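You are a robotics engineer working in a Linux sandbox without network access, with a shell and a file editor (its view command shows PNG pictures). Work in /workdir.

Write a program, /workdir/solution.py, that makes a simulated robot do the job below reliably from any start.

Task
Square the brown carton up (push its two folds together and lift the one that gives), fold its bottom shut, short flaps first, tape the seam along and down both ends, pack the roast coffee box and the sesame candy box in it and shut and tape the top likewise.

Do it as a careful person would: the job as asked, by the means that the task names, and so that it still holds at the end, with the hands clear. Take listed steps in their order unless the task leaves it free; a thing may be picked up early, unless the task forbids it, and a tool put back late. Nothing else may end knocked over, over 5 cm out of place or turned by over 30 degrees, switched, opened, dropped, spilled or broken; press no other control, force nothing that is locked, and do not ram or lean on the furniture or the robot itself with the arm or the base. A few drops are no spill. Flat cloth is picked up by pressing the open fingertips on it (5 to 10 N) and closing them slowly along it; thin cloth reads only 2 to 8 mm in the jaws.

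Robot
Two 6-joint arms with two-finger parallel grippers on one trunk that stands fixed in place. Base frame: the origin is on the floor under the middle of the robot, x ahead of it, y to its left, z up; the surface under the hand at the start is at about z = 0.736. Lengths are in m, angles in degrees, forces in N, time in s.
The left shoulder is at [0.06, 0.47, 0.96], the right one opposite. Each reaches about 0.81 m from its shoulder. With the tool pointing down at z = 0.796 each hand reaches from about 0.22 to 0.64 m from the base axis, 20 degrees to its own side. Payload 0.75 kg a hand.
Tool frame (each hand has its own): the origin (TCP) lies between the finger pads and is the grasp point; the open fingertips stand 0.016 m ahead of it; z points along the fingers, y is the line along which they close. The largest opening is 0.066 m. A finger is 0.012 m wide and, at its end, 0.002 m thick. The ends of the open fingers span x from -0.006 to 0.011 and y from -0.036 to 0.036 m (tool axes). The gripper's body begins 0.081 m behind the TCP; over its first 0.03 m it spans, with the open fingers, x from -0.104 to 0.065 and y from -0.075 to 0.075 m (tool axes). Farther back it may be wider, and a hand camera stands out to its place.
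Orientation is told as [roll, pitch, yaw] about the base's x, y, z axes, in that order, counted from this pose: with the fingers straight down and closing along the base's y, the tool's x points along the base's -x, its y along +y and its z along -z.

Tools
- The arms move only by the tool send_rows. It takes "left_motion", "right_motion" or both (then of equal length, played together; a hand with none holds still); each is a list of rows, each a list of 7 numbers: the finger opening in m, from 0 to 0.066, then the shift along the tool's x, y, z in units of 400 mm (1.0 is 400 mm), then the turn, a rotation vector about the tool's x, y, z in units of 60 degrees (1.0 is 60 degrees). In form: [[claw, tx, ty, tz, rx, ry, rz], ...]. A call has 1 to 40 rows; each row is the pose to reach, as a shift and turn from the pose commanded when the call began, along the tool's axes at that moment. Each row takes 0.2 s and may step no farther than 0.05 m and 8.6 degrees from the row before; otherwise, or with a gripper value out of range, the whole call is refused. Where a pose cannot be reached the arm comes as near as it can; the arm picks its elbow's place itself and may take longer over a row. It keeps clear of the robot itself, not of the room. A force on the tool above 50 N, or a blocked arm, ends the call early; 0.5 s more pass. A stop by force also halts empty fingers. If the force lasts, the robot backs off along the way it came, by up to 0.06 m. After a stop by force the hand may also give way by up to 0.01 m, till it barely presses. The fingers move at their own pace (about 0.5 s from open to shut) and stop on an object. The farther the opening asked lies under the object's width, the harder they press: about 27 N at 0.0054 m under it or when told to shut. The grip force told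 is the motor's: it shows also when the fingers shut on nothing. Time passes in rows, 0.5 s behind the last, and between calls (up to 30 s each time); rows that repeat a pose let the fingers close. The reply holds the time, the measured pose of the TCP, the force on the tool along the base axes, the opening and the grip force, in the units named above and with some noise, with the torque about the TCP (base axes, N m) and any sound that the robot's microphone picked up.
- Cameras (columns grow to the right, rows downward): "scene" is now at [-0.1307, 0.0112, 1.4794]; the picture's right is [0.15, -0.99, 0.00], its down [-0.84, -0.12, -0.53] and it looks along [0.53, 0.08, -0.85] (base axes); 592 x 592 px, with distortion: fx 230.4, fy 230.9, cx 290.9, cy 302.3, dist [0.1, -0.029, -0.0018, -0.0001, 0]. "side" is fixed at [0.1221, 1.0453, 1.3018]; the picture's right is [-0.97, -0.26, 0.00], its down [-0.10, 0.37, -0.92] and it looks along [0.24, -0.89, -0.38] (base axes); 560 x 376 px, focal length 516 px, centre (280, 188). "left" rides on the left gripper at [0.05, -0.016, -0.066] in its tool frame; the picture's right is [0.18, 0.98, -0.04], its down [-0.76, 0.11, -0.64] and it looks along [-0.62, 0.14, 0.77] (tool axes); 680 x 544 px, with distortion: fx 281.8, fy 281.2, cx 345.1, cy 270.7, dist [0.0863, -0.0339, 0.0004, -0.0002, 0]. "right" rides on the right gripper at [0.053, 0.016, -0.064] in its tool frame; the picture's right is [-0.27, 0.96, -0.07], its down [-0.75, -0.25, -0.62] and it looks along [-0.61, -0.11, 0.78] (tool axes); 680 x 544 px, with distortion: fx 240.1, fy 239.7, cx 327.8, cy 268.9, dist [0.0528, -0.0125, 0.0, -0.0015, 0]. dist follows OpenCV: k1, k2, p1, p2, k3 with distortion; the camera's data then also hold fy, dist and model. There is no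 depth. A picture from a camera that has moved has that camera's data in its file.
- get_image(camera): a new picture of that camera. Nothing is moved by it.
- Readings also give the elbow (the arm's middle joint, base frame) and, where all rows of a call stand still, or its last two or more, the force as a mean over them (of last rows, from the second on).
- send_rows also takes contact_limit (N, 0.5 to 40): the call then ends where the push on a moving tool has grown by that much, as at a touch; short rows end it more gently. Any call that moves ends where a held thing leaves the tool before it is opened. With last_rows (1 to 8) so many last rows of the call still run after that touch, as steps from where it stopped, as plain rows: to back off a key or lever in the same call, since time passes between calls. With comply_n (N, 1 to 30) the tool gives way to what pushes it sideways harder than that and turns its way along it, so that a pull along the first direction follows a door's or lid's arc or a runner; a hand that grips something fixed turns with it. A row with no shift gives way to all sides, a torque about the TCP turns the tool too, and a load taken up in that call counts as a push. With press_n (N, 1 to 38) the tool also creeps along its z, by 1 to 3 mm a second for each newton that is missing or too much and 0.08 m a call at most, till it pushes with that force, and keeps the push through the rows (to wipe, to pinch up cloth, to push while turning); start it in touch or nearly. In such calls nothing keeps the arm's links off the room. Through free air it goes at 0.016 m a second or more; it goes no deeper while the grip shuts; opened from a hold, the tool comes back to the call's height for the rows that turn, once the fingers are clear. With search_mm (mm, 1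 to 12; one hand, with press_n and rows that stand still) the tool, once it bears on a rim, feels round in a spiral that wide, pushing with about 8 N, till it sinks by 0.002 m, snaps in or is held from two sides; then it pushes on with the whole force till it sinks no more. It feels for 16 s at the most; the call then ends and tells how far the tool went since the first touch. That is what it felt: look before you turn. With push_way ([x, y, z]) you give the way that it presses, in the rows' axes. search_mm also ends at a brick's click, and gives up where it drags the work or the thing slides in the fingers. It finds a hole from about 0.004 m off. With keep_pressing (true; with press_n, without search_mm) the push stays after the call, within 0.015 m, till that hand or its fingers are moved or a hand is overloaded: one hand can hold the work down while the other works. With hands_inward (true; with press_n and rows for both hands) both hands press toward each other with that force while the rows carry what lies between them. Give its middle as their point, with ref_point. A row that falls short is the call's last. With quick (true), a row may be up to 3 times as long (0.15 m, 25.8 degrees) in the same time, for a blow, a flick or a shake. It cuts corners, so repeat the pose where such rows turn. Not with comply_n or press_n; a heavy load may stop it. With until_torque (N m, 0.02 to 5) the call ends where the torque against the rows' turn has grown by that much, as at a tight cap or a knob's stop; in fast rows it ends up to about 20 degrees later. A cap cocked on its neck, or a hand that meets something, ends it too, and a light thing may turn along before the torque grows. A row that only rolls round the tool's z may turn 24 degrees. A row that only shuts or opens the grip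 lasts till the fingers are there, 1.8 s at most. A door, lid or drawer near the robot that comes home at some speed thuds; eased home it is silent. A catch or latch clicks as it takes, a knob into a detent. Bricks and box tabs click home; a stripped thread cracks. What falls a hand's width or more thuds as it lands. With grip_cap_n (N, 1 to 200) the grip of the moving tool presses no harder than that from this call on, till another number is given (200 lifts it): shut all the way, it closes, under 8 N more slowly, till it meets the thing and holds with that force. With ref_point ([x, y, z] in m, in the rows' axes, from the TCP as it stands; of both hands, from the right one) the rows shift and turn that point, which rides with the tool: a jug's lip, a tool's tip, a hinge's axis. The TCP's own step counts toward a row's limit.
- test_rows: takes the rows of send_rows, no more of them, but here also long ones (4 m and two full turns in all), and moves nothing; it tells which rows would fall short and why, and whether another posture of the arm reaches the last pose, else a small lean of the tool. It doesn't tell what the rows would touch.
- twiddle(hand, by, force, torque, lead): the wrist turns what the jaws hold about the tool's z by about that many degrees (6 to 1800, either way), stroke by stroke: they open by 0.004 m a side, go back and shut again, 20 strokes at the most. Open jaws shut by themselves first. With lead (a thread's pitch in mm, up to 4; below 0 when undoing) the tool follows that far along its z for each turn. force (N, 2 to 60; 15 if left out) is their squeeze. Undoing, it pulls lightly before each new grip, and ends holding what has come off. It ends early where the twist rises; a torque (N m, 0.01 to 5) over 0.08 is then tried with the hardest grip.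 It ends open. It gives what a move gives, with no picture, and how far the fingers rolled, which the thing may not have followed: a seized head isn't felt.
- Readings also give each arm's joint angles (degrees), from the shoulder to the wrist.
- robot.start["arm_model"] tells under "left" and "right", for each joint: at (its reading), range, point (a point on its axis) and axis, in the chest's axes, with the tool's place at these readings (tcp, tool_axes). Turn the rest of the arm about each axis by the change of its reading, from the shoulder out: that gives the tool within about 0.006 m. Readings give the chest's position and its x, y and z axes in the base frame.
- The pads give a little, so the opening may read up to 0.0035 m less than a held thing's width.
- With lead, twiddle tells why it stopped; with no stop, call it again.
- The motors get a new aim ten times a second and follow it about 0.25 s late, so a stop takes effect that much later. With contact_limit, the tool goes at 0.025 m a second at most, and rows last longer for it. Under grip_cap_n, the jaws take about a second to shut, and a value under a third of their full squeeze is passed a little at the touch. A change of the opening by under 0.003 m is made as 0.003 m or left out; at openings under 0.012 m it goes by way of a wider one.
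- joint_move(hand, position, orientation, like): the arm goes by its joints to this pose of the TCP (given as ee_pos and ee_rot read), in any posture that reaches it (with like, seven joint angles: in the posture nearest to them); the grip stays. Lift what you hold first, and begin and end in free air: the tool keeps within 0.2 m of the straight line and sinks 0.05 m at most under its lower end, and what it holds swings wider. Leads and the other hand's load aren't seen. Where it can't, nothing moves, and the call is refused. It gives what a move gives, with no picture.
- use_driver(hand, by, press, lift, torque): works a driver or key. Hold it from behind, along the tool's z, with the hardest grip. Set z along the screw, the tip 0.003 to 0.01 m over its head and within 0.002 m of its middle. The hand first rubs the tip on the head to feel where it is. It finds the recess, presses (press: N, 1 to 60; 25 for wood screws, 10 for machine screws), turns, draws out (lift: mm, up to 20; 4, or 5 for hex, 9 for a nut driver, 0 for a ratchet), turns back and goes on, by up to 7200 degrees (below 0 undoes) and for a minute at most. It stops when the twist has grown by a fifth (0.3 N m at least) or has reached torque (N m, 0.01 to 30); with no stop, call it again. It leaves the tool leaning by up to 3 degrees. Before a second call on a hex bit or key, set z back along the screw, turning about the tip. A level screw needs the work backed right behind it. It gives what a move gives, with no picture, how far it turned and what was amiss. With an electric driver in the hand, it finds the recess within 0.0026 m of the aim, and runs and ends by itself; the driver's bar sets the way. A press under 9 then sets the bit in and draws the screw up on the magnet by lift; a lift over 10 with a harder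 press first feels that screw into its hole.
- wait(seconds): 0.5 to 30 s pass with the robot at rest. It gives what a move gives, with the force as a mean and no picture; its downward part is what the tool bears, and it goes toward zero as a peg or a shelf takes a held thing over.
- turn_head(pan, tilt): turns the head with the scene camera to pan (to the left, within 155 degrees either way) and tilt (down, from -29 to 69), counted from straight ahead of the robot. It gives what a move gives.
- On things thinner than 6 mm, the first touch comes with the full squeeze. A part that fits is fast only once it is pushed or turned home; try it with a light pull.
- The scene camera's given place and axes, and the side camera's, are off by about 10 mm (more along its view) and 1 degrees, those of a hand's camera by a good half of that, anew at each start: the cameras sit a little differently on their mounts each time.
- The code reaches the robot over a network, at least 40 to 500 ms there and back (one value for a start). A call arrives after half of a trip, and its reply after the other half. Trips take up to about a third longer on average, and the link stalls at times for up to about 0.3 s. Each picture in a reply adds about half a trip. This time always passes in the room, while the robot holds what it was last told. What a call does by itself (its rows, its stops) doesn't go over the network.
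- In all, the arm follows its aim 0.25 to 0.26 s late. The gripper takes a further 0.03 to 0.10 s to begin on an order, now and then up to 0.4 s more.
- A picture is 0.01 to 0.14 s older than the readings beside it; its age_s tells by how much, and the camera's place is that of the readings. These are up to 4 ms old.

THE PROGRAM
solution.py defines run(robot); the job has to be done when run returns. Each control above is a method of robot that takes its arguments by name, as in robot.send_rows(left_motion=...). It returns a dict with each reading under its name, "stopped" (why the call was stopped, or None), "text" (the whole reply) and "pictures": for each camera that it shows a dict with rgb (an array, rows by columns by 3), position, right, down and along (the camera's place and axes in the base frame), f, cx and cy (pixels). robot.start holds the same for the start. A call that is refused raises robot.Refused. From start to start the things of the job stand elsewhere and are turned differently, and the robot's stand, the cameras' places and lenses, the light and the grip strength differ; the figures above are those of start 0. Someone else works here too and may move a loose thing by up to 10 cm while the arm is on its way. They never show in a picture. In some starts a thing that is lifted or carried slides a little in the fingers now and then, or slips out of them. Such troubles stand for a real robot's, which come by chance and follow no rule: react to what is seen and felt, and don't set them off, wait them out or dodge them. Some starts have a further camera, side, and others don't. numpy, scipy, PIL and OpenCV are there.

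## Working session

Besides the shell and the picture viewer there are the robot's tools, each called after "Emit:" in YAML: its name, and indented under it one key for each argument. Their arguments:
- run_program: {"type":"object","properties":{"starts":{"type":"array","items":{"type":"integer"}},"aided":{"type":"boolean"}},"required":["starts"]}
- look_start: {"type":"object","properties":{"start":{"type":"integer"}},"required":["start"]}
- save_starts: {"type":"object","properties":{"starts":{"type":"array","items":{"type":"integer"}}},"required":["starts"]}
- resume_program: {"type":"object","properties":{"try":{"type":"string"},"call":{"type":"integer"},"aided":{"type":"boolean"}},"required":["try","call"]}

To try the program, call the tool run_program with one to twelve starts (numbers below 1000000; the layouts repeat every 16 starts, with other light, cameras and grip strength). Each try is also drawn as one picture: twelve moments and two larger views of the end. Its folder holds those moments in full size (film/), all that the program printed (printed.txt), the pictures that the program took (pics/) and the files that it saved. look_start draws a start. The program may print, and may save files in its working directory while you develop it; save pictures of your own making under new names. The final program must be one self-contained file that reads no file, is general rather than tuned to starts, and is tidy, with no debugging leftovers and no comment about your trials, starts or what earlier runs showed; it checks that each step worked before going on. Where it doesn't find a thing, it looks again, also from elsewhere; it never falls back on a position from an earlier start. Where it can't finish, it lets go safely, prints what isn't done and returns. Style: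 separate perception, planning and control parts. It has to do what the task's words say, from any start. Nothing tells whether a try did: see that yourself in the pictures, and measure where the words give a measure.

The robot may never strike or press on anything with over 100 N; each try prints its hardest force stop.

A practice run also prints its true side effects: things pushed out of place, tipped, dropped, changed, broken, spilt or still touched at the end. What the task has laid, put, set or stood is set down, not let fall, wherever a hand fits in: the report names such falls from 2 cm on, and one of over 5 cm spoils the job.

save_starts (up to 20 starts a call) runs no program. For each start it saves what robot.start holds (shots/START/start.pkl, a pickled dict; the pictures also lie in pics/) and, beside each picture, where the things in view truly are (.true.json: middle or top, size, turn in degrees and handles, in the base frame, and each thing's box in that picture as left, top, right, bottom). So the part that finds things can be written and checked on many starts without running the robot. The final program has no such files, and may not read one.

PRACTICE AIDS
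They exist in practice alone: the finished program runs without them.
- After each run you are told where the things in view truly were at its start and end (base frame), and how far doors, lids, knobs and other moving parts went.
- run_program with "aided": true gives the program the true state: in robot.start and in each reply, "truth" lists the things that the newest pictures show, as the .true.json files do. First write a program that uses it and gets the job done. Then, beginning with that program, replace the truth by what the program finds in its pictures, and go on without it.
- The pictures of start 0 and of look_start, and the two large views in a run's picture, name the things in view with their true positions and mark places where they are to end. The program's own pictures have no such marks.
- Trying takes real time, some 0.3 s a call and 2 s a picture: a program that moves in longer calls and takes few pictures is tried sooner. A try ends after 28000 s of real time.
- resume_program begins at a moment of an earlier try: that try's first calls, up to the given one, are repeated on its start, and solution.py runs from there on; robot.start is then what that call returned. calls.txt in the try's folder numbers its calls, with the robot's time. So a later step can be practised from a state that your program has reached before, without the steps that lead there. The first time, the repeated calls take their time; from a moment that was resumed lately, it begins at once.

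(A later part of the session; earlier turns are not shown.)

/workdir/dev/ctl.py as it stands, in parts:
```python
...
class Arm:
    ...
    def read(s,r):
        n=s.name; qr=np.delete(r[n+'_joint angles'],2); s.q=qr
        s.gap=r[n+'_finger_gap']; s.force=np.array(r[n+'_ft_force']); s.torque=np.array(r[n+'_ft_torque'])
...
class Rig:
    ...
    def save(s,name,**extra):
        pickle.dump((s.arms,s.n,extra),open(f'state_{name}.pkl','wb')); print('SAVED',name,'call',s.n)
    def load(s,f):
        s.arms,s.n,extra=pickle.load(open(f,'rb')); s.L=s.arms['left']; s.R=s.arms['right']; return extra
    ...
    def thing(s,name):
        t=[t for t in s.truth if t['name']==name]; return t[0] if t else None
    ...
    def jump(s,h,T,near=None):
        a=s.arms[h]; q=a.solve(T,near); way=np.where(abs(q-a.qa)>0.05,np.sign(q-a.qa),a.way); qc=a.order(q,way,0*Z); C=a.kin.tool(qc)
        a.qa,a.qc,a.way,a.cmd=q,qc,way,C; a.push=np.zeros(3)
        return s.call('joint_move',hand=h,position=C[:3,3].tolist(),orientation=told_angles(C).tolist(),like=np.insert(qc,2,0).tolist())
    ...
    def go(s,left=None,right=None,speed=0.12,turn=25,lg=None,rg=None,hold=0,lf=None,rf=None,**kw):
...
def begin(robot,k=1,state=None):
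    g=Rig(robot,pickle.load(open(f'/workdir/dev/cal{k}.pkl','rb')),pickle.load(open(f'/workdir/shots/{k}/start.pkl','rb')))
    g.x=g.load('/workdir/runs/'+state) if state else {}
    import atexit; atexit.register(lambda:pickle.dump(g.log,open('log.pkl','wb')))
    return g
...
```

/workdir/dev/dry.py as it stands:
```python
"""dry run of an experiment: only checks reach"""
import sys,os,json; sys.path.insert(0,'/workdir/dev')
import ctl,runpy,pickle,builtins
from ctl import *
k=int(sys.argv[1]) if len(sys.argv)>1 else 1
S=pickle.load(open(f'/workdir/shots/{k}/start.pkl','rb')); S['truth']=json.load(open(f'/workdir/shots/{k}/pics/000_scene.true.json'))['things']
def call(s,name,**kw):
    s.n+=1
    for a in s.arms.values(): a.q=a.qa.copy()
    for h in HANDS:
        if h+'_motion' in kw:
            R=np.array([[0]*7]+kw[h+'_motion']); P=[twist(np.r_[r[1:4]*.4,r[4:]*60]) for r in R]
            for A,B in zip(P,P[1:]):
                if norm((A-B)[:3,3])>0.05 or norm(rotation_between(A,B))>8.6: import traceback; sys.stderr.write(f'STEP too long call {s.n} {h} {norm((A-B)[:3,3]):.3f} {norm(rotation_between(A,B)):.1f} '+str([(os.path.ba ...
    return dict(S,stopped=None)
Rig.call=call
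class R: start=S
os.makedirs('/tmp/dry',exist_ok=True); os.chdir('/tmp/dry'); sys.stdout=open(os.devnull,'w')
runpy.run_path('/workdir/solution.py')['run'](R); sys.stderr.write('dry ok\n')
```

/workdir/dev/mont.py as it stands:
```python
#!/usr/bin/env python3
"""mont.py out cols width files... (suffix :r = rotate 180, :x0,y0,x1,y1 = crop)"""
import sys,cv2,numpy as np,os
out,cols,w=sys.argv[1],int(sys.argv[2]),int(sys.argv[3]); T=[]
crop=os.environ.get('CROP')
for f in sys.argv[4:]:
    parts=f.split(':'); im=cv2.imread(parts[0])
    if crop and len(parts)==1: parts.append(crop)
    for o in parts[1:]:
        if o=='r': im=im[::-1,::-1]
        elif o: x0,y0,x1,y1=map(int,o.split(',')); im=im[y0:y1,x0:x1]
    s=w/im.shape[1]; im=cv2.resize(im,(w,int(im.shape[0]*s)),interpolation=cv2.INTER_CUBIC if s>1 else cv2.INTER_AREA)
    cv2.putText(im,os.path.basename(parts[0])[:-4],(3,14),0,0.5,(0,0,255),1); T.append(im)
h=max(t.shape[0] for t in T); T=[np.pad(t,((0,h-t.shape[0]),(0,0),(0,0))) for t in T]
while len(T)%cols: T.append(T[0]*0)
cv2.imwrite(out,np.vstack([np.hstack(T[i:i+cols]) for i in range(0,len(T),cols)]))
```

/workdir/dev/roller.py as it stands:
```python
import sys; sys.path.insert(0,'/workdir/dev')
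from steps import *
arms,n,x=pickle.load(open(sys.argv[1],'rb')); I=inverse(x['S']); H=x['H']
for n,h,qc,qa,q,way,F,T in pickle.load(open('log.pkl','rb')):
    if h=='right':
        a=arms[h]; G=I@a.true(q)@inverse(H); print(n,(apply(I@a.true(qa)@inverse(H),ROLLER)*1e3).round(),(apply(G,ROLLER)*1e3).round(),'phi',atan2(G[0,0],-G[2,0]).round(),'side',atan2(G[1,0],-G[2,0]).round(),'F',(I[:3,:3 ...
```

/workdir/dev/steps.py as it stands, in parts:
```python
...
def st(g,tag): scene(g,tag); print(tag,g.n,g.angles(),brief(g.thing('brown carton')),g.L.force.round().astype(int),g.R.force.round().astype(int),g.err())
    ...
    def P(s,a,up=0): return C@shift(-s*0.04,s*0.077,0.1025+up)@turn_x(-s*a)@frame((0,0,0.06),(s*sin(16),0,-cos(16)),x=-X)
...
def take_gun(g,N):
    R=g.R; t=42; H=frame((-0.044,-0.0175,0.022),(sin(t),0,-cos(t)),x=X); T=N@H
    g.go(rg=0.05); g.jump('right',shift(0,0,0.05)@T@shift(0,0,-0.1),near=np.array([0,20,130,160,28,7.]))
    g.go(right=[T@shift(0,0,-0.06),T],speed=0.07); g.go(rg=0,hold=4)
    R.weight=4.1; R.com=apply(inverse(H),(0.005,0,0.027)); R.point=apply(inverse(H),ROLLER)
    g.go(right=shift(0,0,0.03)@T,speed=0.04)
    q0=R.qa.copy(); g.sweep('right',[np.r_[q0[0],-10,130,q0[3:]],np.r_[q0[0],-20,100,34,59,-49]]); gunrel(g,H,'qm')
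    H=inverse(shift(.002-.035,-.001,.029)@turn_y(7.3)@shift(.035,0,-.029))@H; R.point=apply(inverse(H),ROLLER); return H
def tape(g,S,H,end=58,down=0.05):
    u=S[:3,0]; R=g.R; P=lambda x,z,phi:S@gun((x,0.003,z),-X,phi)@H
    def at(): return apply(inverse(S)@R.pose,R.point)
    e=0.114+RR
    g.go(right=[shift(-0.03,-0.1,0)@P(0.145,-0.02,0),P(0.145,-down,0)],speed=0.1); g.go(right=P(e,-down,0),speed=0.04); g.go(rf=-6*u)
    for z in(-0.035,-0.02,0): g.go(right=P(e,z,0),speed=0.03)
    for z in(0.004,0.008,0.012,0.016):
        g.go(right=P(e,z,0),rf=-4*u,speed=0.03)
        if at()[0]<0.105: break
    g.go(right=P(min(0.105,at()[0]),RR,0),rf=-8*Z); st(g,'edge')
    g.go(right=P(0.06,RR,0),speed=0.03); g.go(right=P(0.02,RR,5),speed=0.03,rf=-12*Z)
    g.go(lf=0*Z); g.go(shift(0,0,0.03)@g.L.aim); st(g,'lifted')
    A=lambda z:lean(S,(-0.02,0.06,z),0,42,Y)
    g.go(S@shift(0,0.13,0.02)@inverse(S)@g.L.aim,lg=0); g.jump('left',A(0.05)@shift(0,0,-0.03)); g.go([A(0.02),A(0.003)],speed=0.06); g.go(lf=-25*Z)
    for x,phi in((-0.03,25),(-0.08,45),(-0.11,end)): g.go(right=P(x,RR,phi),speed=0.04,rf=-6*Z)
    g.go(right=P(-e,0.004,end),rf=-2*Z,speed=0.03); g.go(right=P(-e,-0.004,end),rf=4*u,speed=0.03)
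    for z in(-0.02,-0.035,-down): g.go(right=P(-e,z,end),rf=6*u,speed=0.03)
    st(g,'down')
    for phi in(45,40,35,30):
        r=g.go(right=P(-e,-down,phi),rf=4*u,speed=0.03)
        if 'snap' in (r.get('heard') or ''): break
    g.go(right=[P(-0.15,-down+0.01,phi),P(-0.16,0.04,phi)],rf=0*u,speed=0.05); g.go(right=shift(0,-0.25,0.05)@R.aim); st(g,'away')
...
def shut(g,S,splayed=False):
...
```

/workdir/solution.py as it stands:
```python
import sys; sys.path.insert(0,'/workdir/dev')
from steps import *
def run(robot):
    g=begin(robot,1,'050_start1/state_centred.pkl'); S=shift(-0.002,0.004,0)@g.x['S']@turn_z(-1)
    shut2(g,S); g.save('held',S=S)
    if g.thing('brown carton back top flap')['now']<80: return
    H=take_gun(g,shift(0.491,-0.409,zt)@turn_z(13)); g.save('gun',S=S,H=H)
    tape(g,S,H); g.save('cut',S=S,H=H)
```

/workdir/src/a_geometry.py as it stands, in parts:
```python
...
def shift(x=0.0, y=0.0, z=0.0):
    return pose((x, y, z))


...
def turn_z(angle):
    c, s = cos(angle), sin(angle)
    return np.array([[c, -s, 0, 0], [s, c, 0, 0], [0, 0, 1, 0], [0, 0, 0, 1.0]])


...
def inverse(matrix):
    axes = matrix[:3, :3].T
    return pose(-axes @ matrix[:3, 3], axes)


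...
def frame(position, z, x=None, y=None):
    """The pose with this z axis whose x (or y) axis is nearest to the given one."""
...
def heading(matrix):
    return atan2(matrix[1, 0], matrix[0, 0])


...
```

View /tmp/m.png

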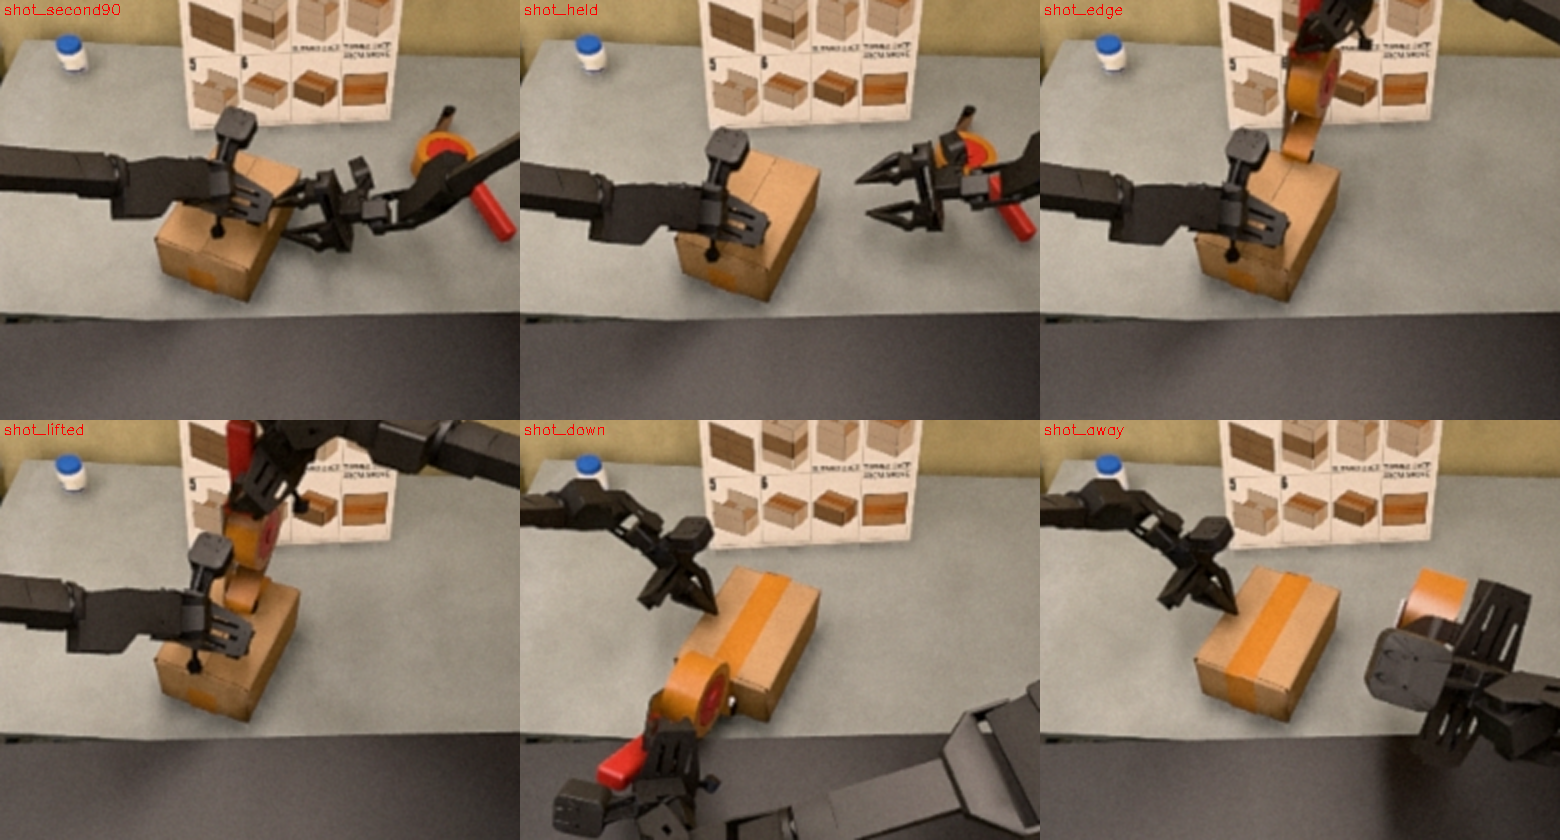

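View /workdir/runs/052_start1/film.png

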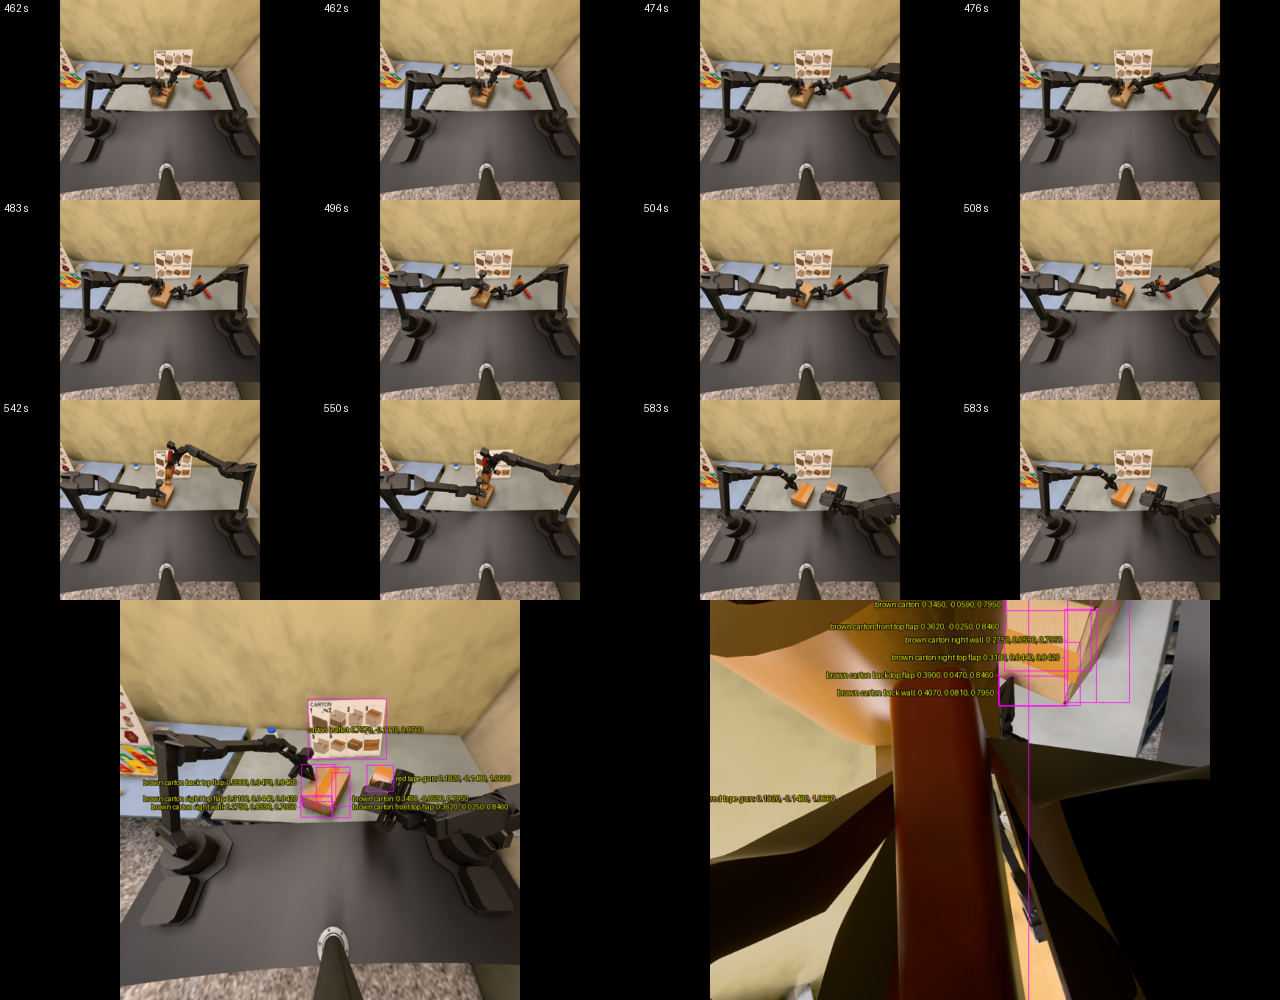

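```bash
cd /workdir
cd runs/052_start1 && python3 ../../dev/roller.py state_cut.pkl | awk '$1>=360' | cut -c1-130; sed -n '360,364p;386,391p' calls.txt | cut -c1-150; cd ../..; python3 dev/mont.py /tmp/m.png 1 900 runs/052_start1/shot_away.png:250,230,360,330
```

```text
360 [145.   3. -50.] [146.   2. -53.] phi 0.0 side -0.0 F [ -6. -10.  -5.] T [ 0.08 -0.01  0.03] dq [-0.3  0.7  2.3 -0.1 -0.1 -0.7
361 [126.   3. -50.] [125.  -0. -52.] phi -0.0 side -1.0 F [ 6. 10. -4.] T [0.03 0.16 0.07] dq [-0.2  3.   0.4 -0.4  0.7 -0. ]
362 [126.   3. -50.] [114.   5. -51.] phi -0.0 side -0.0 F [ 8.  8. -4.] T [ 0.13 -0.74  0.14] dq [-2.1  2.5  0.7 -1.3 -0.3 -1.4]
363 [126.   3. -35.] [112.   7. -34.] phi -1.0 side -0.0 F [ 5. -0. -8.] T [ 0.08 -0.66  0.14] dq [-2.   2.8  1.7 -1.2 -0.2 -1.1]
364 [126.   3. -20.] [112.   8. -18.] phi -1.0 side 0.0 F [ 4. -0. -9.] T [ 0.18 -0.64  0.07] dq [-2.   2.7  1.7 -1.3 -0.2 -1.1]
365 [126.   3.   0.] [111.  10.   4.] phi -1.0 side 0.0 F [ 5.  1. -7.] T [ 0.06 -0.57  0.13] dq [-1.9  2.9  1.2 -1.2  0.  -1.1]
366 [126.   3.   4.] [109.  10.   9.] phi -1.0 side 0.0 F [ 2. -0. -7.] T [ 0.08 -0.28  0.09] dq [-0.8  2.6  1.5 -0.7  0.1 -0.6]
367 [126.   3.   8.] [109.  10.  11.] phi -1.0 side 0.0 F [ 1. -2. -8.] T [ 0.1  -0.23  0.07] dq [-0.8  2.4  1.9 -0.5 -0.2 -0.8]
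368 [126.   3.  12.] [108.  10.  14.] phi -1.0 side 0.0 F [ 0. -3. -6.] T [ 0.07 -0.12  0.09] dq [-0.7  2.1  2.2 -0.5 -0.4 -0.7]
369 [126.   3.  16.] [100.  11.  20.] phi -1.0 side 0.0 F [-2. -6. -8.] T [ 0.08 -0.02 -0.03] dq [-0.3  1.5  2.1 -0.  -0.  -0.7]
370 [100.   3.  12.] [102.   6.  16.] phi 0.0 side 1.0 F [5. 9. 5.] T [-0.    0.35  0.01] dq [-0.3  1.4 -0.3  0.6 -0.  -0.2]
372 [60.  3. 12.] [68.  2. 15.] phi 1.0 side 0.0 F [4. 7. 5.] T [0.   0.22 0.06] dq [-0.7  1.5 -0.7 -0.   0.5 -0.1]
373 [20.  3. 12.] [29.  5. 16.] phi 6.0 side 0.0 F [3. 6. 7.] T [0.14 0.03 0.08] dq [-0.8  1.  -1.1  0.1  0.3 -0.2]
374 [20.  3. 12.] [29.  5. 16.] phi 6.0 side 0.0 F [3. 5. 7.] T [ 0.11  0.03 -0.01] dq [-0.8  1.  -1.1 -0.   0.3 -0.1]
375 [20.  3. 12.] [29.  5. 16.] phi 6.0 side 0.0 F [4. 6. 7.] T [0.13 0.06 0.04] dq [-0.8  1.  -1.1 -0.   0.3 -0.1]
377 [20.  3. 12.] [29.  5. 16.] phi 6.0 side 0.0 F [3. 6. 7.] T [0.08 0.08 0.02] dq [-0.8  1.  -1.1 -0.   0.3 -0.1]
378 [20.  3. 12.] [29.  5. 16.] phi 6.0 side 0.0 F [2. 6. 8.] T [0.11 0.04 0.06] dq [-0.8  1.  -1.1 -0.   0.3 -0.1]
379 [20.  3. 12.] [29.  5. 16.] phi 6.0 side 0.0 F [3. 6. 8.] T [0.09 0.06 0.04] dq [-0.8  1.  -1.1 -0.   0.3 -0.1]
380 [20.  3. 12.] [29.  5. 16.] phi 6.0 side 0.0 F [3. 6. 6.] T [0.12 0.03 0.07] dq [-0.8  1.  -1.1 -0.   0.3 -0.1]
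381 [-30.   3.  12.] [-24.   2.  15.] phi 25.0 side 0.0 F [ 3. -6.  2.] T [ 0.06 -0.33  0.07] dq [-0.6 -0.1  0.7 -0.2 -0.  -0.7]
382 [-80.   3.  12.] [-77.   6.  15.] phi 45.0 side 0.0 F [ 4. -6.  1.] T [-0.07 -0.52  0.04] dq [-0.6  0.3  1.1 -0.1 -0.3 -1.3]
383 [-110.    3.   12.] [-109.    4.   13.] phi 58.0 side 0.0 F [ 6. -7.  1.] T [-0.08 -0.49 -0.01] dq [-0.4  0.4  1.2 -0.1 -0.1 -
384 [-126.    3.    4.] [-121.    7.   13.] phi 59.0 side 0.0 F [ 5. -8.  1.] T [ 0.09 -0.48  0.02] dq [-0.5  0.4  1.  -0.4  0.1 -
385 [-126.    3.   -4.] [-130.    2.   -7.] phi 58.0 side 1.0 F [-5.  1. -1.] T [-0.12  0.66 -0.15] dq [ 1.7  0.9  0.3  2.1 -0.5  
386 [-126.    3.  -20.] [-126.    4.  -21.] phi 59.0 side 1.0 F [-6.  1. -1.] T [-0.12  0.79 -0.11] dq [ 2.2  0.9  0.1  1.8 -0.6  
387 [-126.    3.  -35.] [-126.    5.  -37.] phi 59.0 side 1.0 F [-6.  1. -2.] T [-0.15  0.8  -0.13] dq [ 2.2  1.2 -0.2  1.8 -0.6  
388 [-126.    3.  -50.] [-125.    4.  -51.] phi 59.0 side 1.0 F [-7.  1. -2.] T [-0.09  0.8  -0.13] dq [ 2.3  0.9  0.4  1.5 -0.7  
390 [-126.    3.  -50.] [-122.    4.  -51.] phi 45.0 side -0.0 F [-8.  8. -6.] T [ 0.01  0.56 -0.1 ] dq [ 1.8  2.8  0.3  1.  -0.6 
391 [-160.    3.   40.] [-162.    4.   40.] phi 45.0 side 0.0 F [ 1. -2. -8.] T [ 0.15  0.26 -0.04] dq [-0.3  2.7  1.4  1.  -0.   
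392 [ -52. -223.   90.] [ -53. -222.   89.] phi 45.0 side -0.0 F [-2.  5. -2.] T [0.12 0.28 0.07] dq [-0.5  1.6 -0.2  1.1 -0.3  0.
360 532.0 s send_rows
361 533.1 s send_rows
362 534.1 s send_rows
363 535.3 s send_rows
364 536.5 s send_rows
386 572.1 s send_rows
387 573.3 s send_rows
388 574.5 s send_rows
389 574.5 s get_image
390 576.8 s send_rows
391 579.8 s send_rows
```

View /tmp/m.png

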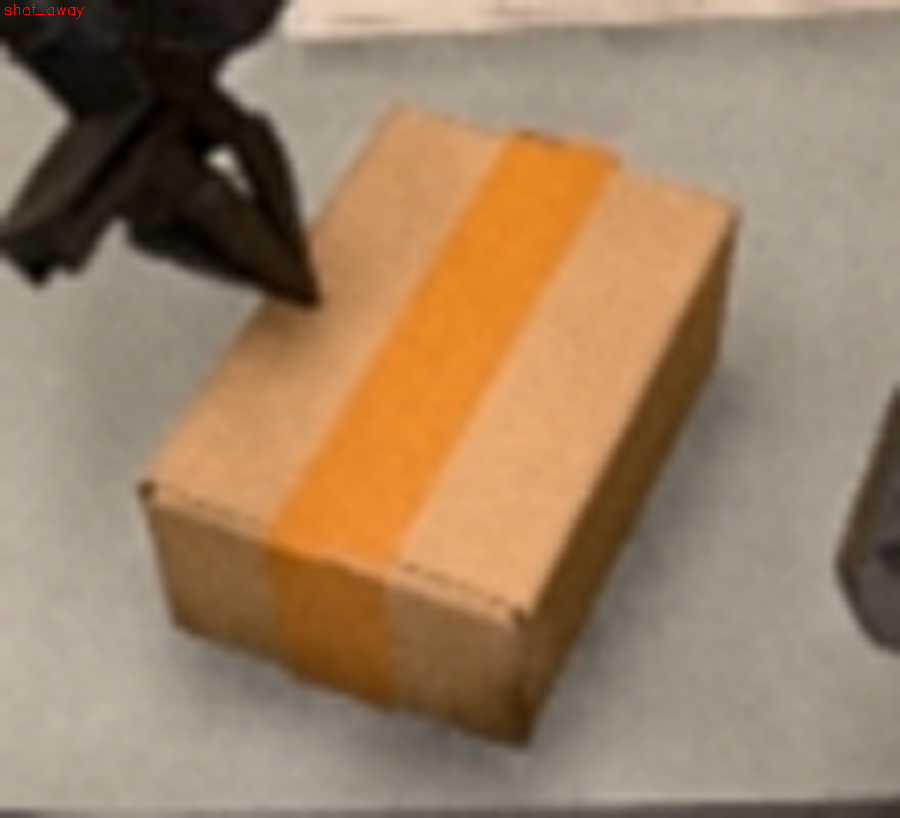

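```bash
cd /workdir
cat runs/030_start1/solution.py; cat runs/028_start1/solution.py; cat runs/041_start1/solution.py; cat runs/021_start1/solution.py
```

```text
import sys; sys.path.insert(0,'/workdir/dev')
from steps import *
def run(robot):
    g=begin(robot,1,'028_start1/state_yawed.pkl')
    S=shift(0.37,0,zt+0.1775)@turn_z(-25)
    g.go(lg=0.04,rg=0.04,hold=1); g.jump('left',g.L.aim,g.L.qa); g.jump('right',g.R.aim,g.R.qa); g.go(lg=0,rg=0,hold=2); st(g,'sync')
    fold(g,S); g.save('held',S=S)
    x=pickle.load(open('/workdir/runs/015_start1/state_gripped.pkl','rb'))[2]; N=x['N']
    t=36; H=frame((-0.054,-0.0175,0.022),(sin(t),0,-cos(t)),x=-X); T=N@H
    g.go(rg=0.066); g.jump('right',T@shift(0,0,-0.1))
    g.go(right=T,speed=0.07); g.go(rg=0,hold=4); gunrel(g,H,'shut')
    g.go(right=shift(0,0,0.06)@T,speed=0.04); gunrel(g,H,'up'); g.save('gun',S=S,N=N,H=H)
import sys; sys.path.insert(0,'/workdir/dev')
from steps import *
def pinch(S,th,s,p,y=0.0): return S@shift(s*0.11)@turn_z(th-90)@frame((s*0.002,y,0.103),(0,-sin(p),-cos(p)),x=-Y)
def run(robot):
    g=begin(robot,1,'027_start1/state_yawed.pkl'); up=shift(0,0,0.07)
    g.go(lg=0.045,rg=0.045,hold=3); g.go(up@g.L.aim,up@g.R.aim)
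    S,th,P=standing(g); S=S@shift(0,0,0.127); st(g,'free')
    if th<10: S,th=shift(0.41,0.03,zt+0.127)@turn_z(-14),63
    def both(W,**k): g.go([pinch(S,th,-1,0) for S,th in W],[pinch(S,th,1,-25,0.01) for S,th in W],**k)
    g.go([up@pinch(S,th,-1,0),pinch(S,th,-1,0)]); g.go(lg=0,hold=2); g.go(shift(-0.04,-0.03,0)@g.L.aim,speed=0.05)
    S,th,P=standing(g); S=S@shift(0,0,0.127); st(g,'dragged')
    if th<10: S,th=shift(0.37,0.0,zt+0.127)@turn_z(-14),63
    T=pinch(S,th,1,-25,0.01); g.go(right=[T@shift(0,0,-0.06),T]); g.go(rg=0,hold=2); st(g,'pinched')
    E=shift(0.37,0,zt+0.131)
    both([(E@turn_z(-60),100),(E@turn_z(-85),125),(E@turn_z(-95),148)],speed=0.08); st(g,'over'); g.wait(15)
    both([(E@turn_z(-85),125),(E@turn_z(-60),100),(E@turn_z(-25),90),(shift(0,0,-0.004)@E@turn_z(-25),90)],speed=0.08); st(g,'yawed'); g.save('yawed')
    g.go(lg=0.04,rg=0.04,hold=3); st(g,'square')
    S,th,P=standing(g)
    S=S@shift(0,0,0.1775) if th>10 else E@turn_z(-25)@shift(0,0,0.0465)
    if abs(th-90)>10 and th>10: return
    g.save('free',S=S)
    fold(g,S); g.save('held',S=S)
import sys; sys.path.insert(0,'/workdir/dev')
from steps import *
def run(robot):
    g=begin(robot,1,'040_start1/state_cut.pkl'); N=g.x['N']; H=g.x['H']; S=g.x['S']; u=S[:3,0]; R=g.R
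    T=N@frame((-0.044,-0.0175,0.022),(sin(42),0,-cos(42)),x=X)
    g.go(lf=0*Z); g.go(shift(0,0.05,0.05)@g.L.aim)
    q0=R.solve(shift(0,0,0.04)@T,np.array([0,20,130,160,28,7.])); q1=np.r_[q0[0],-10,130,q0[3:]]; qm=np.r_[q0[0],-20,100,34,59,-49]
    g.sweep('right',[qm,q1,q0]); gunrel(g,H,'back'); g.go(right=T,speed=0.03); R.weight=0; R.point=0*Z; g.go(right=T,hold=1); gunrel(g,H,'down'); g.go(rg=0.05,hold=2); g.go(right=T@shift(0,0,-0.09)); gunrel(g,H,'free'); print(g.thing('red tape gun'))
    g.save('back',S=S)
    turn_over(g,shift(0.378,0.007,zt)@turn_z(-24))
import sys; sys.path.insert(0,'/workdir/dev')
from ctl import *
def run(robot):
    g=begin(robot,1,'019_start1/state_pressed.pkl'); zt=0.7427; C=g.x['C']; u=C[:3,0]
    def st(tag): scene(g,tag); print(tag,g.n,g.angles(),brief(g.thing('brown carton')),g.L.force.round(0),g.R.force.round(0),g.L.gap,g.R.gap)
    M=C@shift(-0.002,0,0.079)
    H={s:frame((s*0.112,-0.085,0.02),(0,cos(28),-sin(28)),x=-Z) for s in(-1,1)}
    g.go(left=shift(0,0,0.08)@g.L.aim,lg=0.045)
    g.jump('left',shift(0,0.1,0.03)@M@H[-1]@shift(0,0,-0.08))
    g.go([M@H[-1]@shift(0,0,-0.08),M@H[-1]],speed=0.08); g.go(lg=0,hold=2); st('lgrip')
    g.go(right=shift(0,-0.04,0.04)@g.R.aim,rf=0*Z,speed=0.06); st('roff')
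    g.go(right=shift(0,-0.05,0)@g.R.aim,rg=0.045)
    g.jump('right',shift(0,-0.1,0.03)@M@H[1]@shift(0,0,-0.08))
    g.go(right=[M@H[1]@shift(0,0,-0.08),M@H[1]],speed=0.08); g.go(rg=0,hold=2); st('rgrip')
    def both(W,psi=0,d=0,**k): g.go(*[[shift(0,0,d)@w@turn_y(psi/2)@shift(s*0.11)@turn_y(-psi)@shift(-s*0.11)@H[s] for w in W] for s in(-1,1)],**k)
    both([shift(-0.03*a/90,-0.033,0.08)@M@turn_x(-a) for a in(15,45,70,90)],speed=0.08); st('turned')
    w=shift(-0.03,-0.033,0.048)@M@turn_x(-90); both([w],speed=0.04); st('down')
    g.save('stand',C=C,M=w,H=H)
    for psi in(0,20,40,60):
        both([shift(0,0,0.005)@w],psi/2); both([shift(0,0,0.005)@w],psi); st(f'over{psi}')
        both([shift(0,0,0.005)@w],psi/2); both([w],0); g.go(lg=0.05,rg=0.05,hold=8); st(f'free{psi}'); g.go(lg=0,rg=0,hold=2)
```

```bash
cd /workdir && python3 - <<'E'
s=open('/workdir/dev/steps.py').read()
a=s.index("    for z in(0.004,0.008,0.012,0.016):"); b=s.index("    g.go(right=P(0.06,RR,0)")
s=s[:a]+'''    for a in(25,50,75):
        g.go(right=P(0.114+RR*cos(a),0.002+RR*sin(a),0),rf=-6*(cos(a)*u+sin(a)*Z),speed=0.03)
    g.go(right=P(0.105,RR,0),rf=-8*Z); st(g,'edge')
'''+s[b:]
s=s.replace("down=0.05)","down=0.046)")
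open('/workdir/dev/steps.py','w').write(s)
E
cat > solution.py <<'E'
import sys; sys.path.insert(0,'/workdir/dev')
from steps import *
def run(robot):
    g=begin(robot,1,'028_start1/state_yawed.pkl')
    S=shift(0.37,0,zt+0.1775)@turn_z(-25)
    g.go(lg=0.04,rg=0.04,hold=1); g.jump('left',g.L.aim,g.L.qa); g.jump('right',g.R.aim,g.R.qa); g.go(lg=0,hold=2); g.go(lf=-10*Z); g.go(right=shift(0,0,0.06)@g.R.aim); st(g,'sync')
    shut(g,S); g.save('held',S=S)
    if g.thing('brown carton back bottom flap')['now']<80 and g.n>0 and 'time_s' in robot.start and robot.start['time_s']>0: return
    H=take_gun(g,shift(0.488,-0.407,zt)@turn_z(14)); g.save('gun',S=S,H=H)
    tape(g,S,H); g.save('cut',S=S,H=H)
E
python3 dev/dry.py | tail -5
```

```text
dry ok
```

Emit:
resume_program:
  try: "runs/028_start1"
  call: 72
  aided: true

```text
start 1: the program ran to its end; ended at 221 s after 70 calls; force stops 0; side effects: none; picture: runs/053_start1/film.png
truly, at the start (base frame, m): brown carton middle [0.355, -0.009, 0.745], turned -109.0 degrees; roast coffee box middle [0.574, 0.076, 0.774], turned 138.0 degrees; brown carton inside top [0.313, 0.005, 0.821], turned -109.0 degrees; sesame candy box middle [0.395, 0.201, 0.764], turned 95.0 degrees; brown carton back wall middle [0.307, -0.152, 0.754], turned to 178.0 degrees (shut 90.0, open 0.0); brown carton back top flap middle [0.392, -0.18, 0.754], turned to 0.0 degrees (shut 90.0, open 0.0); brown carton back bottom flap middle [0.223, -0.123, 0.754], turned to 0.0 degrees (shut 90.0, open 0.0); brown carton front top flap middle [0.439, -0.038, 0.745], turned to 0.0 degrees (shut 90.0, open 0.0); brown carton left wall middle [0.366, 0.024, 0.751], turned to 2.0 degrees (shut 90.0, open 0.0);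 brown carton front bottom flap middle [0.271, 0.019, 0.745], turned to 0.0 degrees (shut 90.0, open 0.0); brown carton left top flap middle [0.447, -0.003, 0.751], turned to 0.0 degrees (shut 90.0, open 0.0); brown carton left bottom flap middle [0.286, 0.051, 0.751], turned to 0.0 degrees (shut 90.0, open 0.0); red tape gun middle [0.488, -0.407, 0.772], turned 14.0 degrees
truly, at the end (base frame, m): brown carton middle [0.41, 0.024, 0.745], turned -72.0 degrees; roast coffee box middle [0.499, 0.419, 0.774], turned 138.0 degrees; brown carton inside top [0.368, 0.011, 0.821], turned -72.0 degrees; sesame candy box middle [0.356, 0.47, 0.764], turned 95.0 degrees; brown carton left bottom flap middle [0.316, 0.042, 0.785], turned to -0.1 degrees (shut 90.0, open 0.0); brown carton back bottom flap middle [0.365, -0.128, 0.821], turned to 0.3 degrees (shut 90.0, open 0.0); brown carton left wall middle [0.397, 0.067, 0.785], turned to 29.0 degrees (shut 90.0, open 0.0); brown carton right bottom flap middle [0.382, -0.169, 0.782], turned to 0.9 degrees (shut 90.0, open 0.0); brown carton front bottom flap middle [0.326, -0.003, 0.745], turned to 0.6 degrees (shut 90.0, open 0.0); brown carton back wall middle [0.45, -0.101, 0.821], turned to 151.0 degrees (shut 90.0, open 0.0); brown carton left top flap middle [0.478, 0.093, 0.785], turned to 0.1 degrees (shut 90.0, open 0.0); brown carton back top flap middle [0.534, -0.074, 0.821], turned to 0.1 degrees (shut 90.0, open 0.0); brown carton front top flap middle [0.495, 0.051, 0.745], turned to 0.7 degrees (shut 90.0, open 0.0); red tape gun middle [0.488, -0.407, 0.772], turned 14.0 degrees; carton leaflet middle [0.757, -0.111, 0.876], turned -88.0 degrees
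truly, parts that move: brown carton back wall turns from 90 (shut) to 0 (open) degrees: 178 at the start, 83.9 to 178 on the way, 151 at the end; brown carton back top flap turns from 90 (shut) to 0 (open) degrees: 0 at the start, 0 to 0.1 on the way, 0.1 at the end; brown carton back bottom flap turns from 90 (shut) to 0 (open) degrees: 0 at the start, 0 to 0.3 on the way, 0.3 at the end; brown carton front top flap turns from 90 (shut) to 0 (open) degrees: 0 at the start, 0 to 0.7 on the way, 0.7 at the end; brown carton left wall turns from 90 (shut) to 0 (open) degrees: 2 at the start, 2 to 96.1 on the way, 29 at the end; brown carton front bottom flap turns from 90 (shut) to 0 (open) degrees: 0 at the start, 0 to 0.7 on the way, 0.6 at the end; brown carton left top flap turns from 90 (shut) to 0 (open) degrees: 0 at the start, 0 to 0.1 on the way, 0.1 at the end; brown carton left bottom flap turns from 90 (shut) to 0 (open) degrees: 0 at the start, -3.3 to 0 on the way, -0.1 at the end
sync 79 bbf=0 btf=0 bw=139 fbf=1 ftf=1 lbf=-0 ltf=0 lw=41 rbf=1 ([0.411, 0.022, 0.745], -71.0, 0) [-2  4  0] [-8 -7 -3] le[-3  2 -7] re[ 2  0 -1]
far 90 bbf=0 btf=0 bw=139 fbf=1 ftf=1 lbf=-0 ltf=0 lw=41 rbf=1 ([0.411, 0.022, 0.745], -71.0, 0) [-2  3  0] [-2 -2  0] le[-3  2 -7] re[1 1 1]
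shorts 100 bbf=0 btf=0 bw=139 fbf=1 ftf=1 lbf=-0 ltf=0 lw=41 rbf=1 ([0.411, 0.022, 0.745], -71.0, 0) [1 0 2] [8 6 0] le[1 1 1] re[-2  0 -7]
centred 104 bbf=0 btf=0 bw=139 fbf=1 ftf=1 lbf=-0 ltf=0 lw=41 rbf=1 ([0.411, 0.022, 0.745], -71.0, 0) [-4  5  0] [ 8  7 -1] le[ 0 -1  0] re[ 1  1 -1]
SAVED centred call 104
taken 107 bbf=0 btf=0 bw=139 fbf=1 ftf=1 lbf=-0 ltf=0 lw=41 rbf=1 ([0.411, 0.022, 0.745], -71.0, 0) [ 4 -6 -1] [2 1 2] le[-1  2 -1] re[ 0 -1  0]
long25 112 bbf=0 btf=0 bw=139 fbf=1 ftf=1 lbf=-0 ltf=0 lw=41 rbf=1 ([0.411, 0.022, 0.745], -71.0, 0) [-2  1 -2] [-2  0 -3] le[-1  1 -1] re[2 0 1]
long50 115 bbf=0 btf=0 bw=139 fbf=1 ftf=1 lbf=-0 ltf=0 lw=41 rbf=1 ([0.411, 0.022, 0.745], -71.0, 0) [-1  0 -3] [-4 -4  0] le[-2  1 -1] re[ 0 -1  0]
long90 119 bbf=0 btf=0 bw=139 fbf=1 ftf=1 lbf=-0 ltf=0 lw=41 rbf=1 ([0.411, 0.022, 0.745], -71.0, 0) [ 0 -2 -2] [1 1 2] le[-1  2 -1] re[0 0 0]
eased 122 bbf=0 btf=0 bw=151 fbf=1 ftf=1 lbf=-0 ltf=0 lw=29 rbf=1 ([0.41, 0.024, 0.745], -72.0, 0) [-1  0 -2] [1 2 2] le[-1  2 -1] re[-11 -12 -34]
SAVED one call 123
second45 131 bbf=0 btf=0 bw=151 fbf=1 ftf=1 lbf=-0 ltf=0 lw=29 rbf=1 ([0.41, 0.024, 0.745], -72.0, 0) [-2  6 -2] [1 2 2] le[1 1 1] re[-12 -13 -35]
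second90 135 bbf=0 btf=0 bw=151 fbf=1 ftf=1 lbf=-0 ltf=0 lw=29 rbf=1 ([0.41, 0.024, 0.745], -72.0, 0) [ 1 -1  3] [1 2 2] le[ 0  2 -2] re[-12 -13 -35]
both 139 bbf=0 btf=0 bw=151 fbf=1 ftf=1 lbf=-0 ltf=0 lw=29 rbf=1 ([0.41, 0.024, 0.745], -72.0, 0) [ 2 -5  0] [1 1 2] le[ -8  14 -30] re[-12 -13 -35]
held 142 bbf=0 btf=0 bw=151 fbf=1 ftf=1 lbf=-0 ltf=0 lw=29 rbf=1 ([0.41, 0.024, 0.745], -72.0, 0) [ 1 -4 -1] [ 4  2 -2] le[ -8  14 -31] re[0 1 0]
SAVED held call 142
```

```bash
cd /workdir
cat runs/011_start1/solution.py; echo ----; cat runs/027_start1/solution.py; echo ---; cat runs/019_start1/solution.py; python3 -c "
import sys; sys.path.insert(0,'dev')
from ctl import *
for f in('011_start1/state_flat.pkl','019_start1/state_pressed.pkl'):
    x=pickle.load(open('runs/'+f,'rb'))[2]; print({k:(v[:3,3],heading(v)) for k,v in x.items()})"; head -c 600 runs/027_start1/printed.txt
```

```text
import sys; sys.path.insert(0,'/workdir/dev')
from ctl import *
def run(robot):
    g=begin(robot,1); zt=0.7427
    C=shift(0.3551,-0.0093,zt)@turn_z(-108.6)@shift(0.075)   # flat centre, x toward right fold
    G=shift(0.38,-0.04,zt)@turn_z(-90)
    # boxes aside
    for name,to in(('sesame candy box',(0.36,0.47)),('roast coffee box',(0.5,0.42))):
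        t=[t for t in robot.start['truth'] if t['name']==name][0]; d=turn_z(t['yaw'])[:3,0]; d*=np.sign(d@(np.array(t['centre'])-g.L.kin.shoulder))
        T=frame(t['centre']+Z*0.006,d*(0.8 if 'coff' in name else 0)-Z,x=-d); up=shift(0,0,0.07)
        g.jump('left',T@shift(0,0,-0.08)); g.go(T,speed=0.08); g.go(lg=t['size'][1]-0.006,hold=4); g.tell('grip')
        U=shift(*to)@shift(*-T[:2,3])@T
        g.go([shift(-0.02,0.02,0.07)@T,up@U,U]); g.go(lg=0.066,hold=2); g.go(U@shift(0,0,-0.08))
    def press(C,h,z):
        s=1 if h=='right' else -1
        return C@tip((s*0.12,0,z),(-s*0.35,0,-1),x=s*X)
    g.jump('left',press(C,'left',0.1)); g.jump('right',press(C,'right',0.08))
    g.go(press(C,'left',0.009),press(C,'right',0.013),speed=0.08)
    g.go([press(blend(C,G,t),'left',0.009) for t in(.3,.6,1)],[press(blend(C,G,t),'right',0.013) for t in(.3,.6,1)],speed=0.05)
    g.go(press(G,'left',0.04),press(G,'right',0.04)); g.pic('scene'); t=g.thing('brown carton'); print(brief(t))
    G=shift(*t['centre'][:2],zt)@turn_z(t['yaw'])@shift(0.075); u=G[:3,0]
    g.save('flat',G=G)
    def L(u,z): return G@tip((u,0,z),(sin(48),0,-cos(48)),x=-X)
    def A(th,d=0): return G@tip((0.035+0.15*cos(th)+0.007+0.003*sin(min(th,90))+d,0,max(0.003,0.15*sin(th)-0.002-0.008*sin(min(th,90)))),-Z,x=X)
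    g.go([L(-0.205,0.04),L(-0.205,0.007)],[shift(0,0,0.04)@A(0,0.02),A(0,0.02)],speed=0.08); g.tell('beside')
    g.go(L(-0.188,0.007),A(0),speed=0.03)
    g.go(lf=6*u,rf=-6*u); g.go(right=shift(0,0,0.012)@A(0)); g.pic('scene'); g.tell('6N')
    for F in(12,16,20,24):
        g.go(lf=F*u,rf=-F*u); g.tell(f'{F}N')
        if g.thing('brown carton back wall')['now']<176: break
    g.go(right=[A(t) for t in(20,30,40)],speed=0.04,lf=4*u,rf=-4*u); g.pic('scene'); g.tell('40')
    g.go(right=[A(t) for t in(50,60,70,80,90)],speed=0.05,lf=1*u,rf=-1*u); g.tell('90'); g.pic('scene')
    g.save('90',G=G)
    for th in(80,70,60,50,40,30):
        g.go(right=A(th,0.003),speed=0.05); g.tell(f'th{th}')
    g.wait(5); g.tell()
    g.pic('scene','side')
----
import sys; sys.path.insert(0,'/workdir/dev')
from steps import *
def run(robot):
    g=begin(robot,1,'011_start1/state_flat.pkl'); C=g.x['G']; G=shift(0.415,-0.075,zt)@turn_z(-90)
    def press(C,s,z): return C@tip((s*0.12,0,z),(-s*0.35,0,-1),x=s*X)
    g.go([press(c,-1,z) for c,z in((C,0.009),(G,0.009),(G,0.05))],[press(c,1,z) for c,z in((C,0.013),(G,0.013),(G,0.05))],speed=0.06)
    g.pic('scene'); t=g.thing('brown carton'); C=shift(*t['centre'][:2],zt)@turn_z(t['yaw'])
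    if t['yaw']<-100: C=G@shift(-0.075)
    open_up(g,C); g.save('pinched',C=C); E=stand_up(g,C)
    S,th,P=standing(g)
    S=S@shift(0,0,0.1775) if th>10 else E@shift(0,0,0.0505)
    if abs(th-90)>10 and th>10: return
    g.save('free',S=S)
    fold(g,S); g.save('held',S=S)
---
import sys; sys.path.insert(0,'/workdir/dev')
from ctl import *
def run(robot):
    g=begin(robot,1,'018_start1/state_88.pkl'); zt=0.7427; C=g.x['C']; u=C[:3,0]
    def K(s,x,z,t): return C@tip((x,0,z),(-s*sin(t),0,-cos(t)),x=-Y)@shift(-0.0025)
    def A(th,d=0,t=45): return K(1,0.11+0.15*cos(th)+0.0016+d,0.004+0.15*sin(th)+0.001,t)
    def st(tag): g.pic('scene'); print(tag,g.n,g.angles(),brief(g.thing('brown carton')),g.R.force.round(0))
    g.go(right=A(92),rf=-6*Z,speed=0.04); st('pressed')
    g.go([K(-1,-0.14,0.01,44),K(-1,-0.3,0.08,50)],speed=0.08,lf=0*u); st('left off')
    g.save('pressed',C=C)
    for top in(110,130,150):
        g.go(right=[A(t) for t in range(100,top+1,10)],speed=0.06,rf=-3*Z); st(f'top{top}')
        for t in range(top-10,75,-10):
            g.go(right=shift(0,0,0.0)@A(t),speed=0.06,rf=0*Z); print('  ',t,g.thing('brown carton left wall')['now'],brief(g.thing('brown carton')))
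            if g.thing('brown carton left wall')['now']>t+12: g.wait(10); st('stays'); return
        g.go(right=A(90),speed=0.06,rf=-4*Z)
{'G': (array([ 0.376, -0.044,  0.743]), np.float64(-91.0))}
{'C': (array([0.377, 0.031, 0.743]), np.float64(-91.0))}
pressed 33 bbf=0 btf=0 bw=84 fbf=0 ftf=0 lbf=0 ltf=0 lw=96 rbf=-0 rtf=-0 ([0.406, -0.017, 0.745], -89.0, 0) [ 5. -2. -3.] [-4. -2.  8.]
  ! 35 {'left hand out of reach, approached as far as the arm can': "row 8 (row 8: the arm would meet the robot's body; short by 0.016 m and 0.0 degrees)"}
  ! 37 {'left hand out of reach, approached as far as the arm can': "row 2 (row 2: the arm would meet the robot's body; short by 0.007 m and 4.0 degrees)"}
roff 39 bbf=0 btf=0 bw=94 fbf=0 ftf=0 lbf=-2 ltf=-0 lw=86 rbf=-0 rtf=-0 ([0.404, -0.002, 0.745], -90.0, 0) [0. 4. 3.] [ 5.  2. -1.]
  ! 42 {'stopped': '
```

```bash
cd /workdir && cat > solution.py <<'E'
import sys,re; sys.path.insert(0,'/workdir/dev')
from steps import *
def run(robot):
    g=begin(robot,1); a=g.L; out=[]
    def P(x,z,p,hd=0,y=0.13): return shift(x,y,z)@turn_z(hd)@frame((0,0,0),(cos(p),0,-sin(p)),x=-Z)
    first=True
    for p,hd in((38,0),(50,0),(20,0),(38,-20)):
        g.jump('left',P(0.36,0.95,p,hd))
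        for z in(0.81,0.83,0.85,0.87,0.89,0.91):
            W=[P(0.36,z,p,hd)]+[P(0.35-0.005*i,z,p,hd) for i in range(30)]; inv=inverse(a.cmd)
            R=[[0.04]+((inv@T)[:3,3]/0.4).tolist()+(Rotation.from_matrix((inv@T)[:3,:3]).as_rotvec(degrees=True)/60).tolist() for T in W]
            r=robot.test_rows(left_motion=R)
            if first: print({k:str(v)[:300] for k,v in r.items() if k!='truth'}); first=False
            m=re.findall(r'rows? (\d+)',r['text']); print(p,hd,z,'x',W[int(m[0])-1][0,3].round(3) if m else None,r['text'][:60] if not m else '')
E
```

```text
(no output)
```

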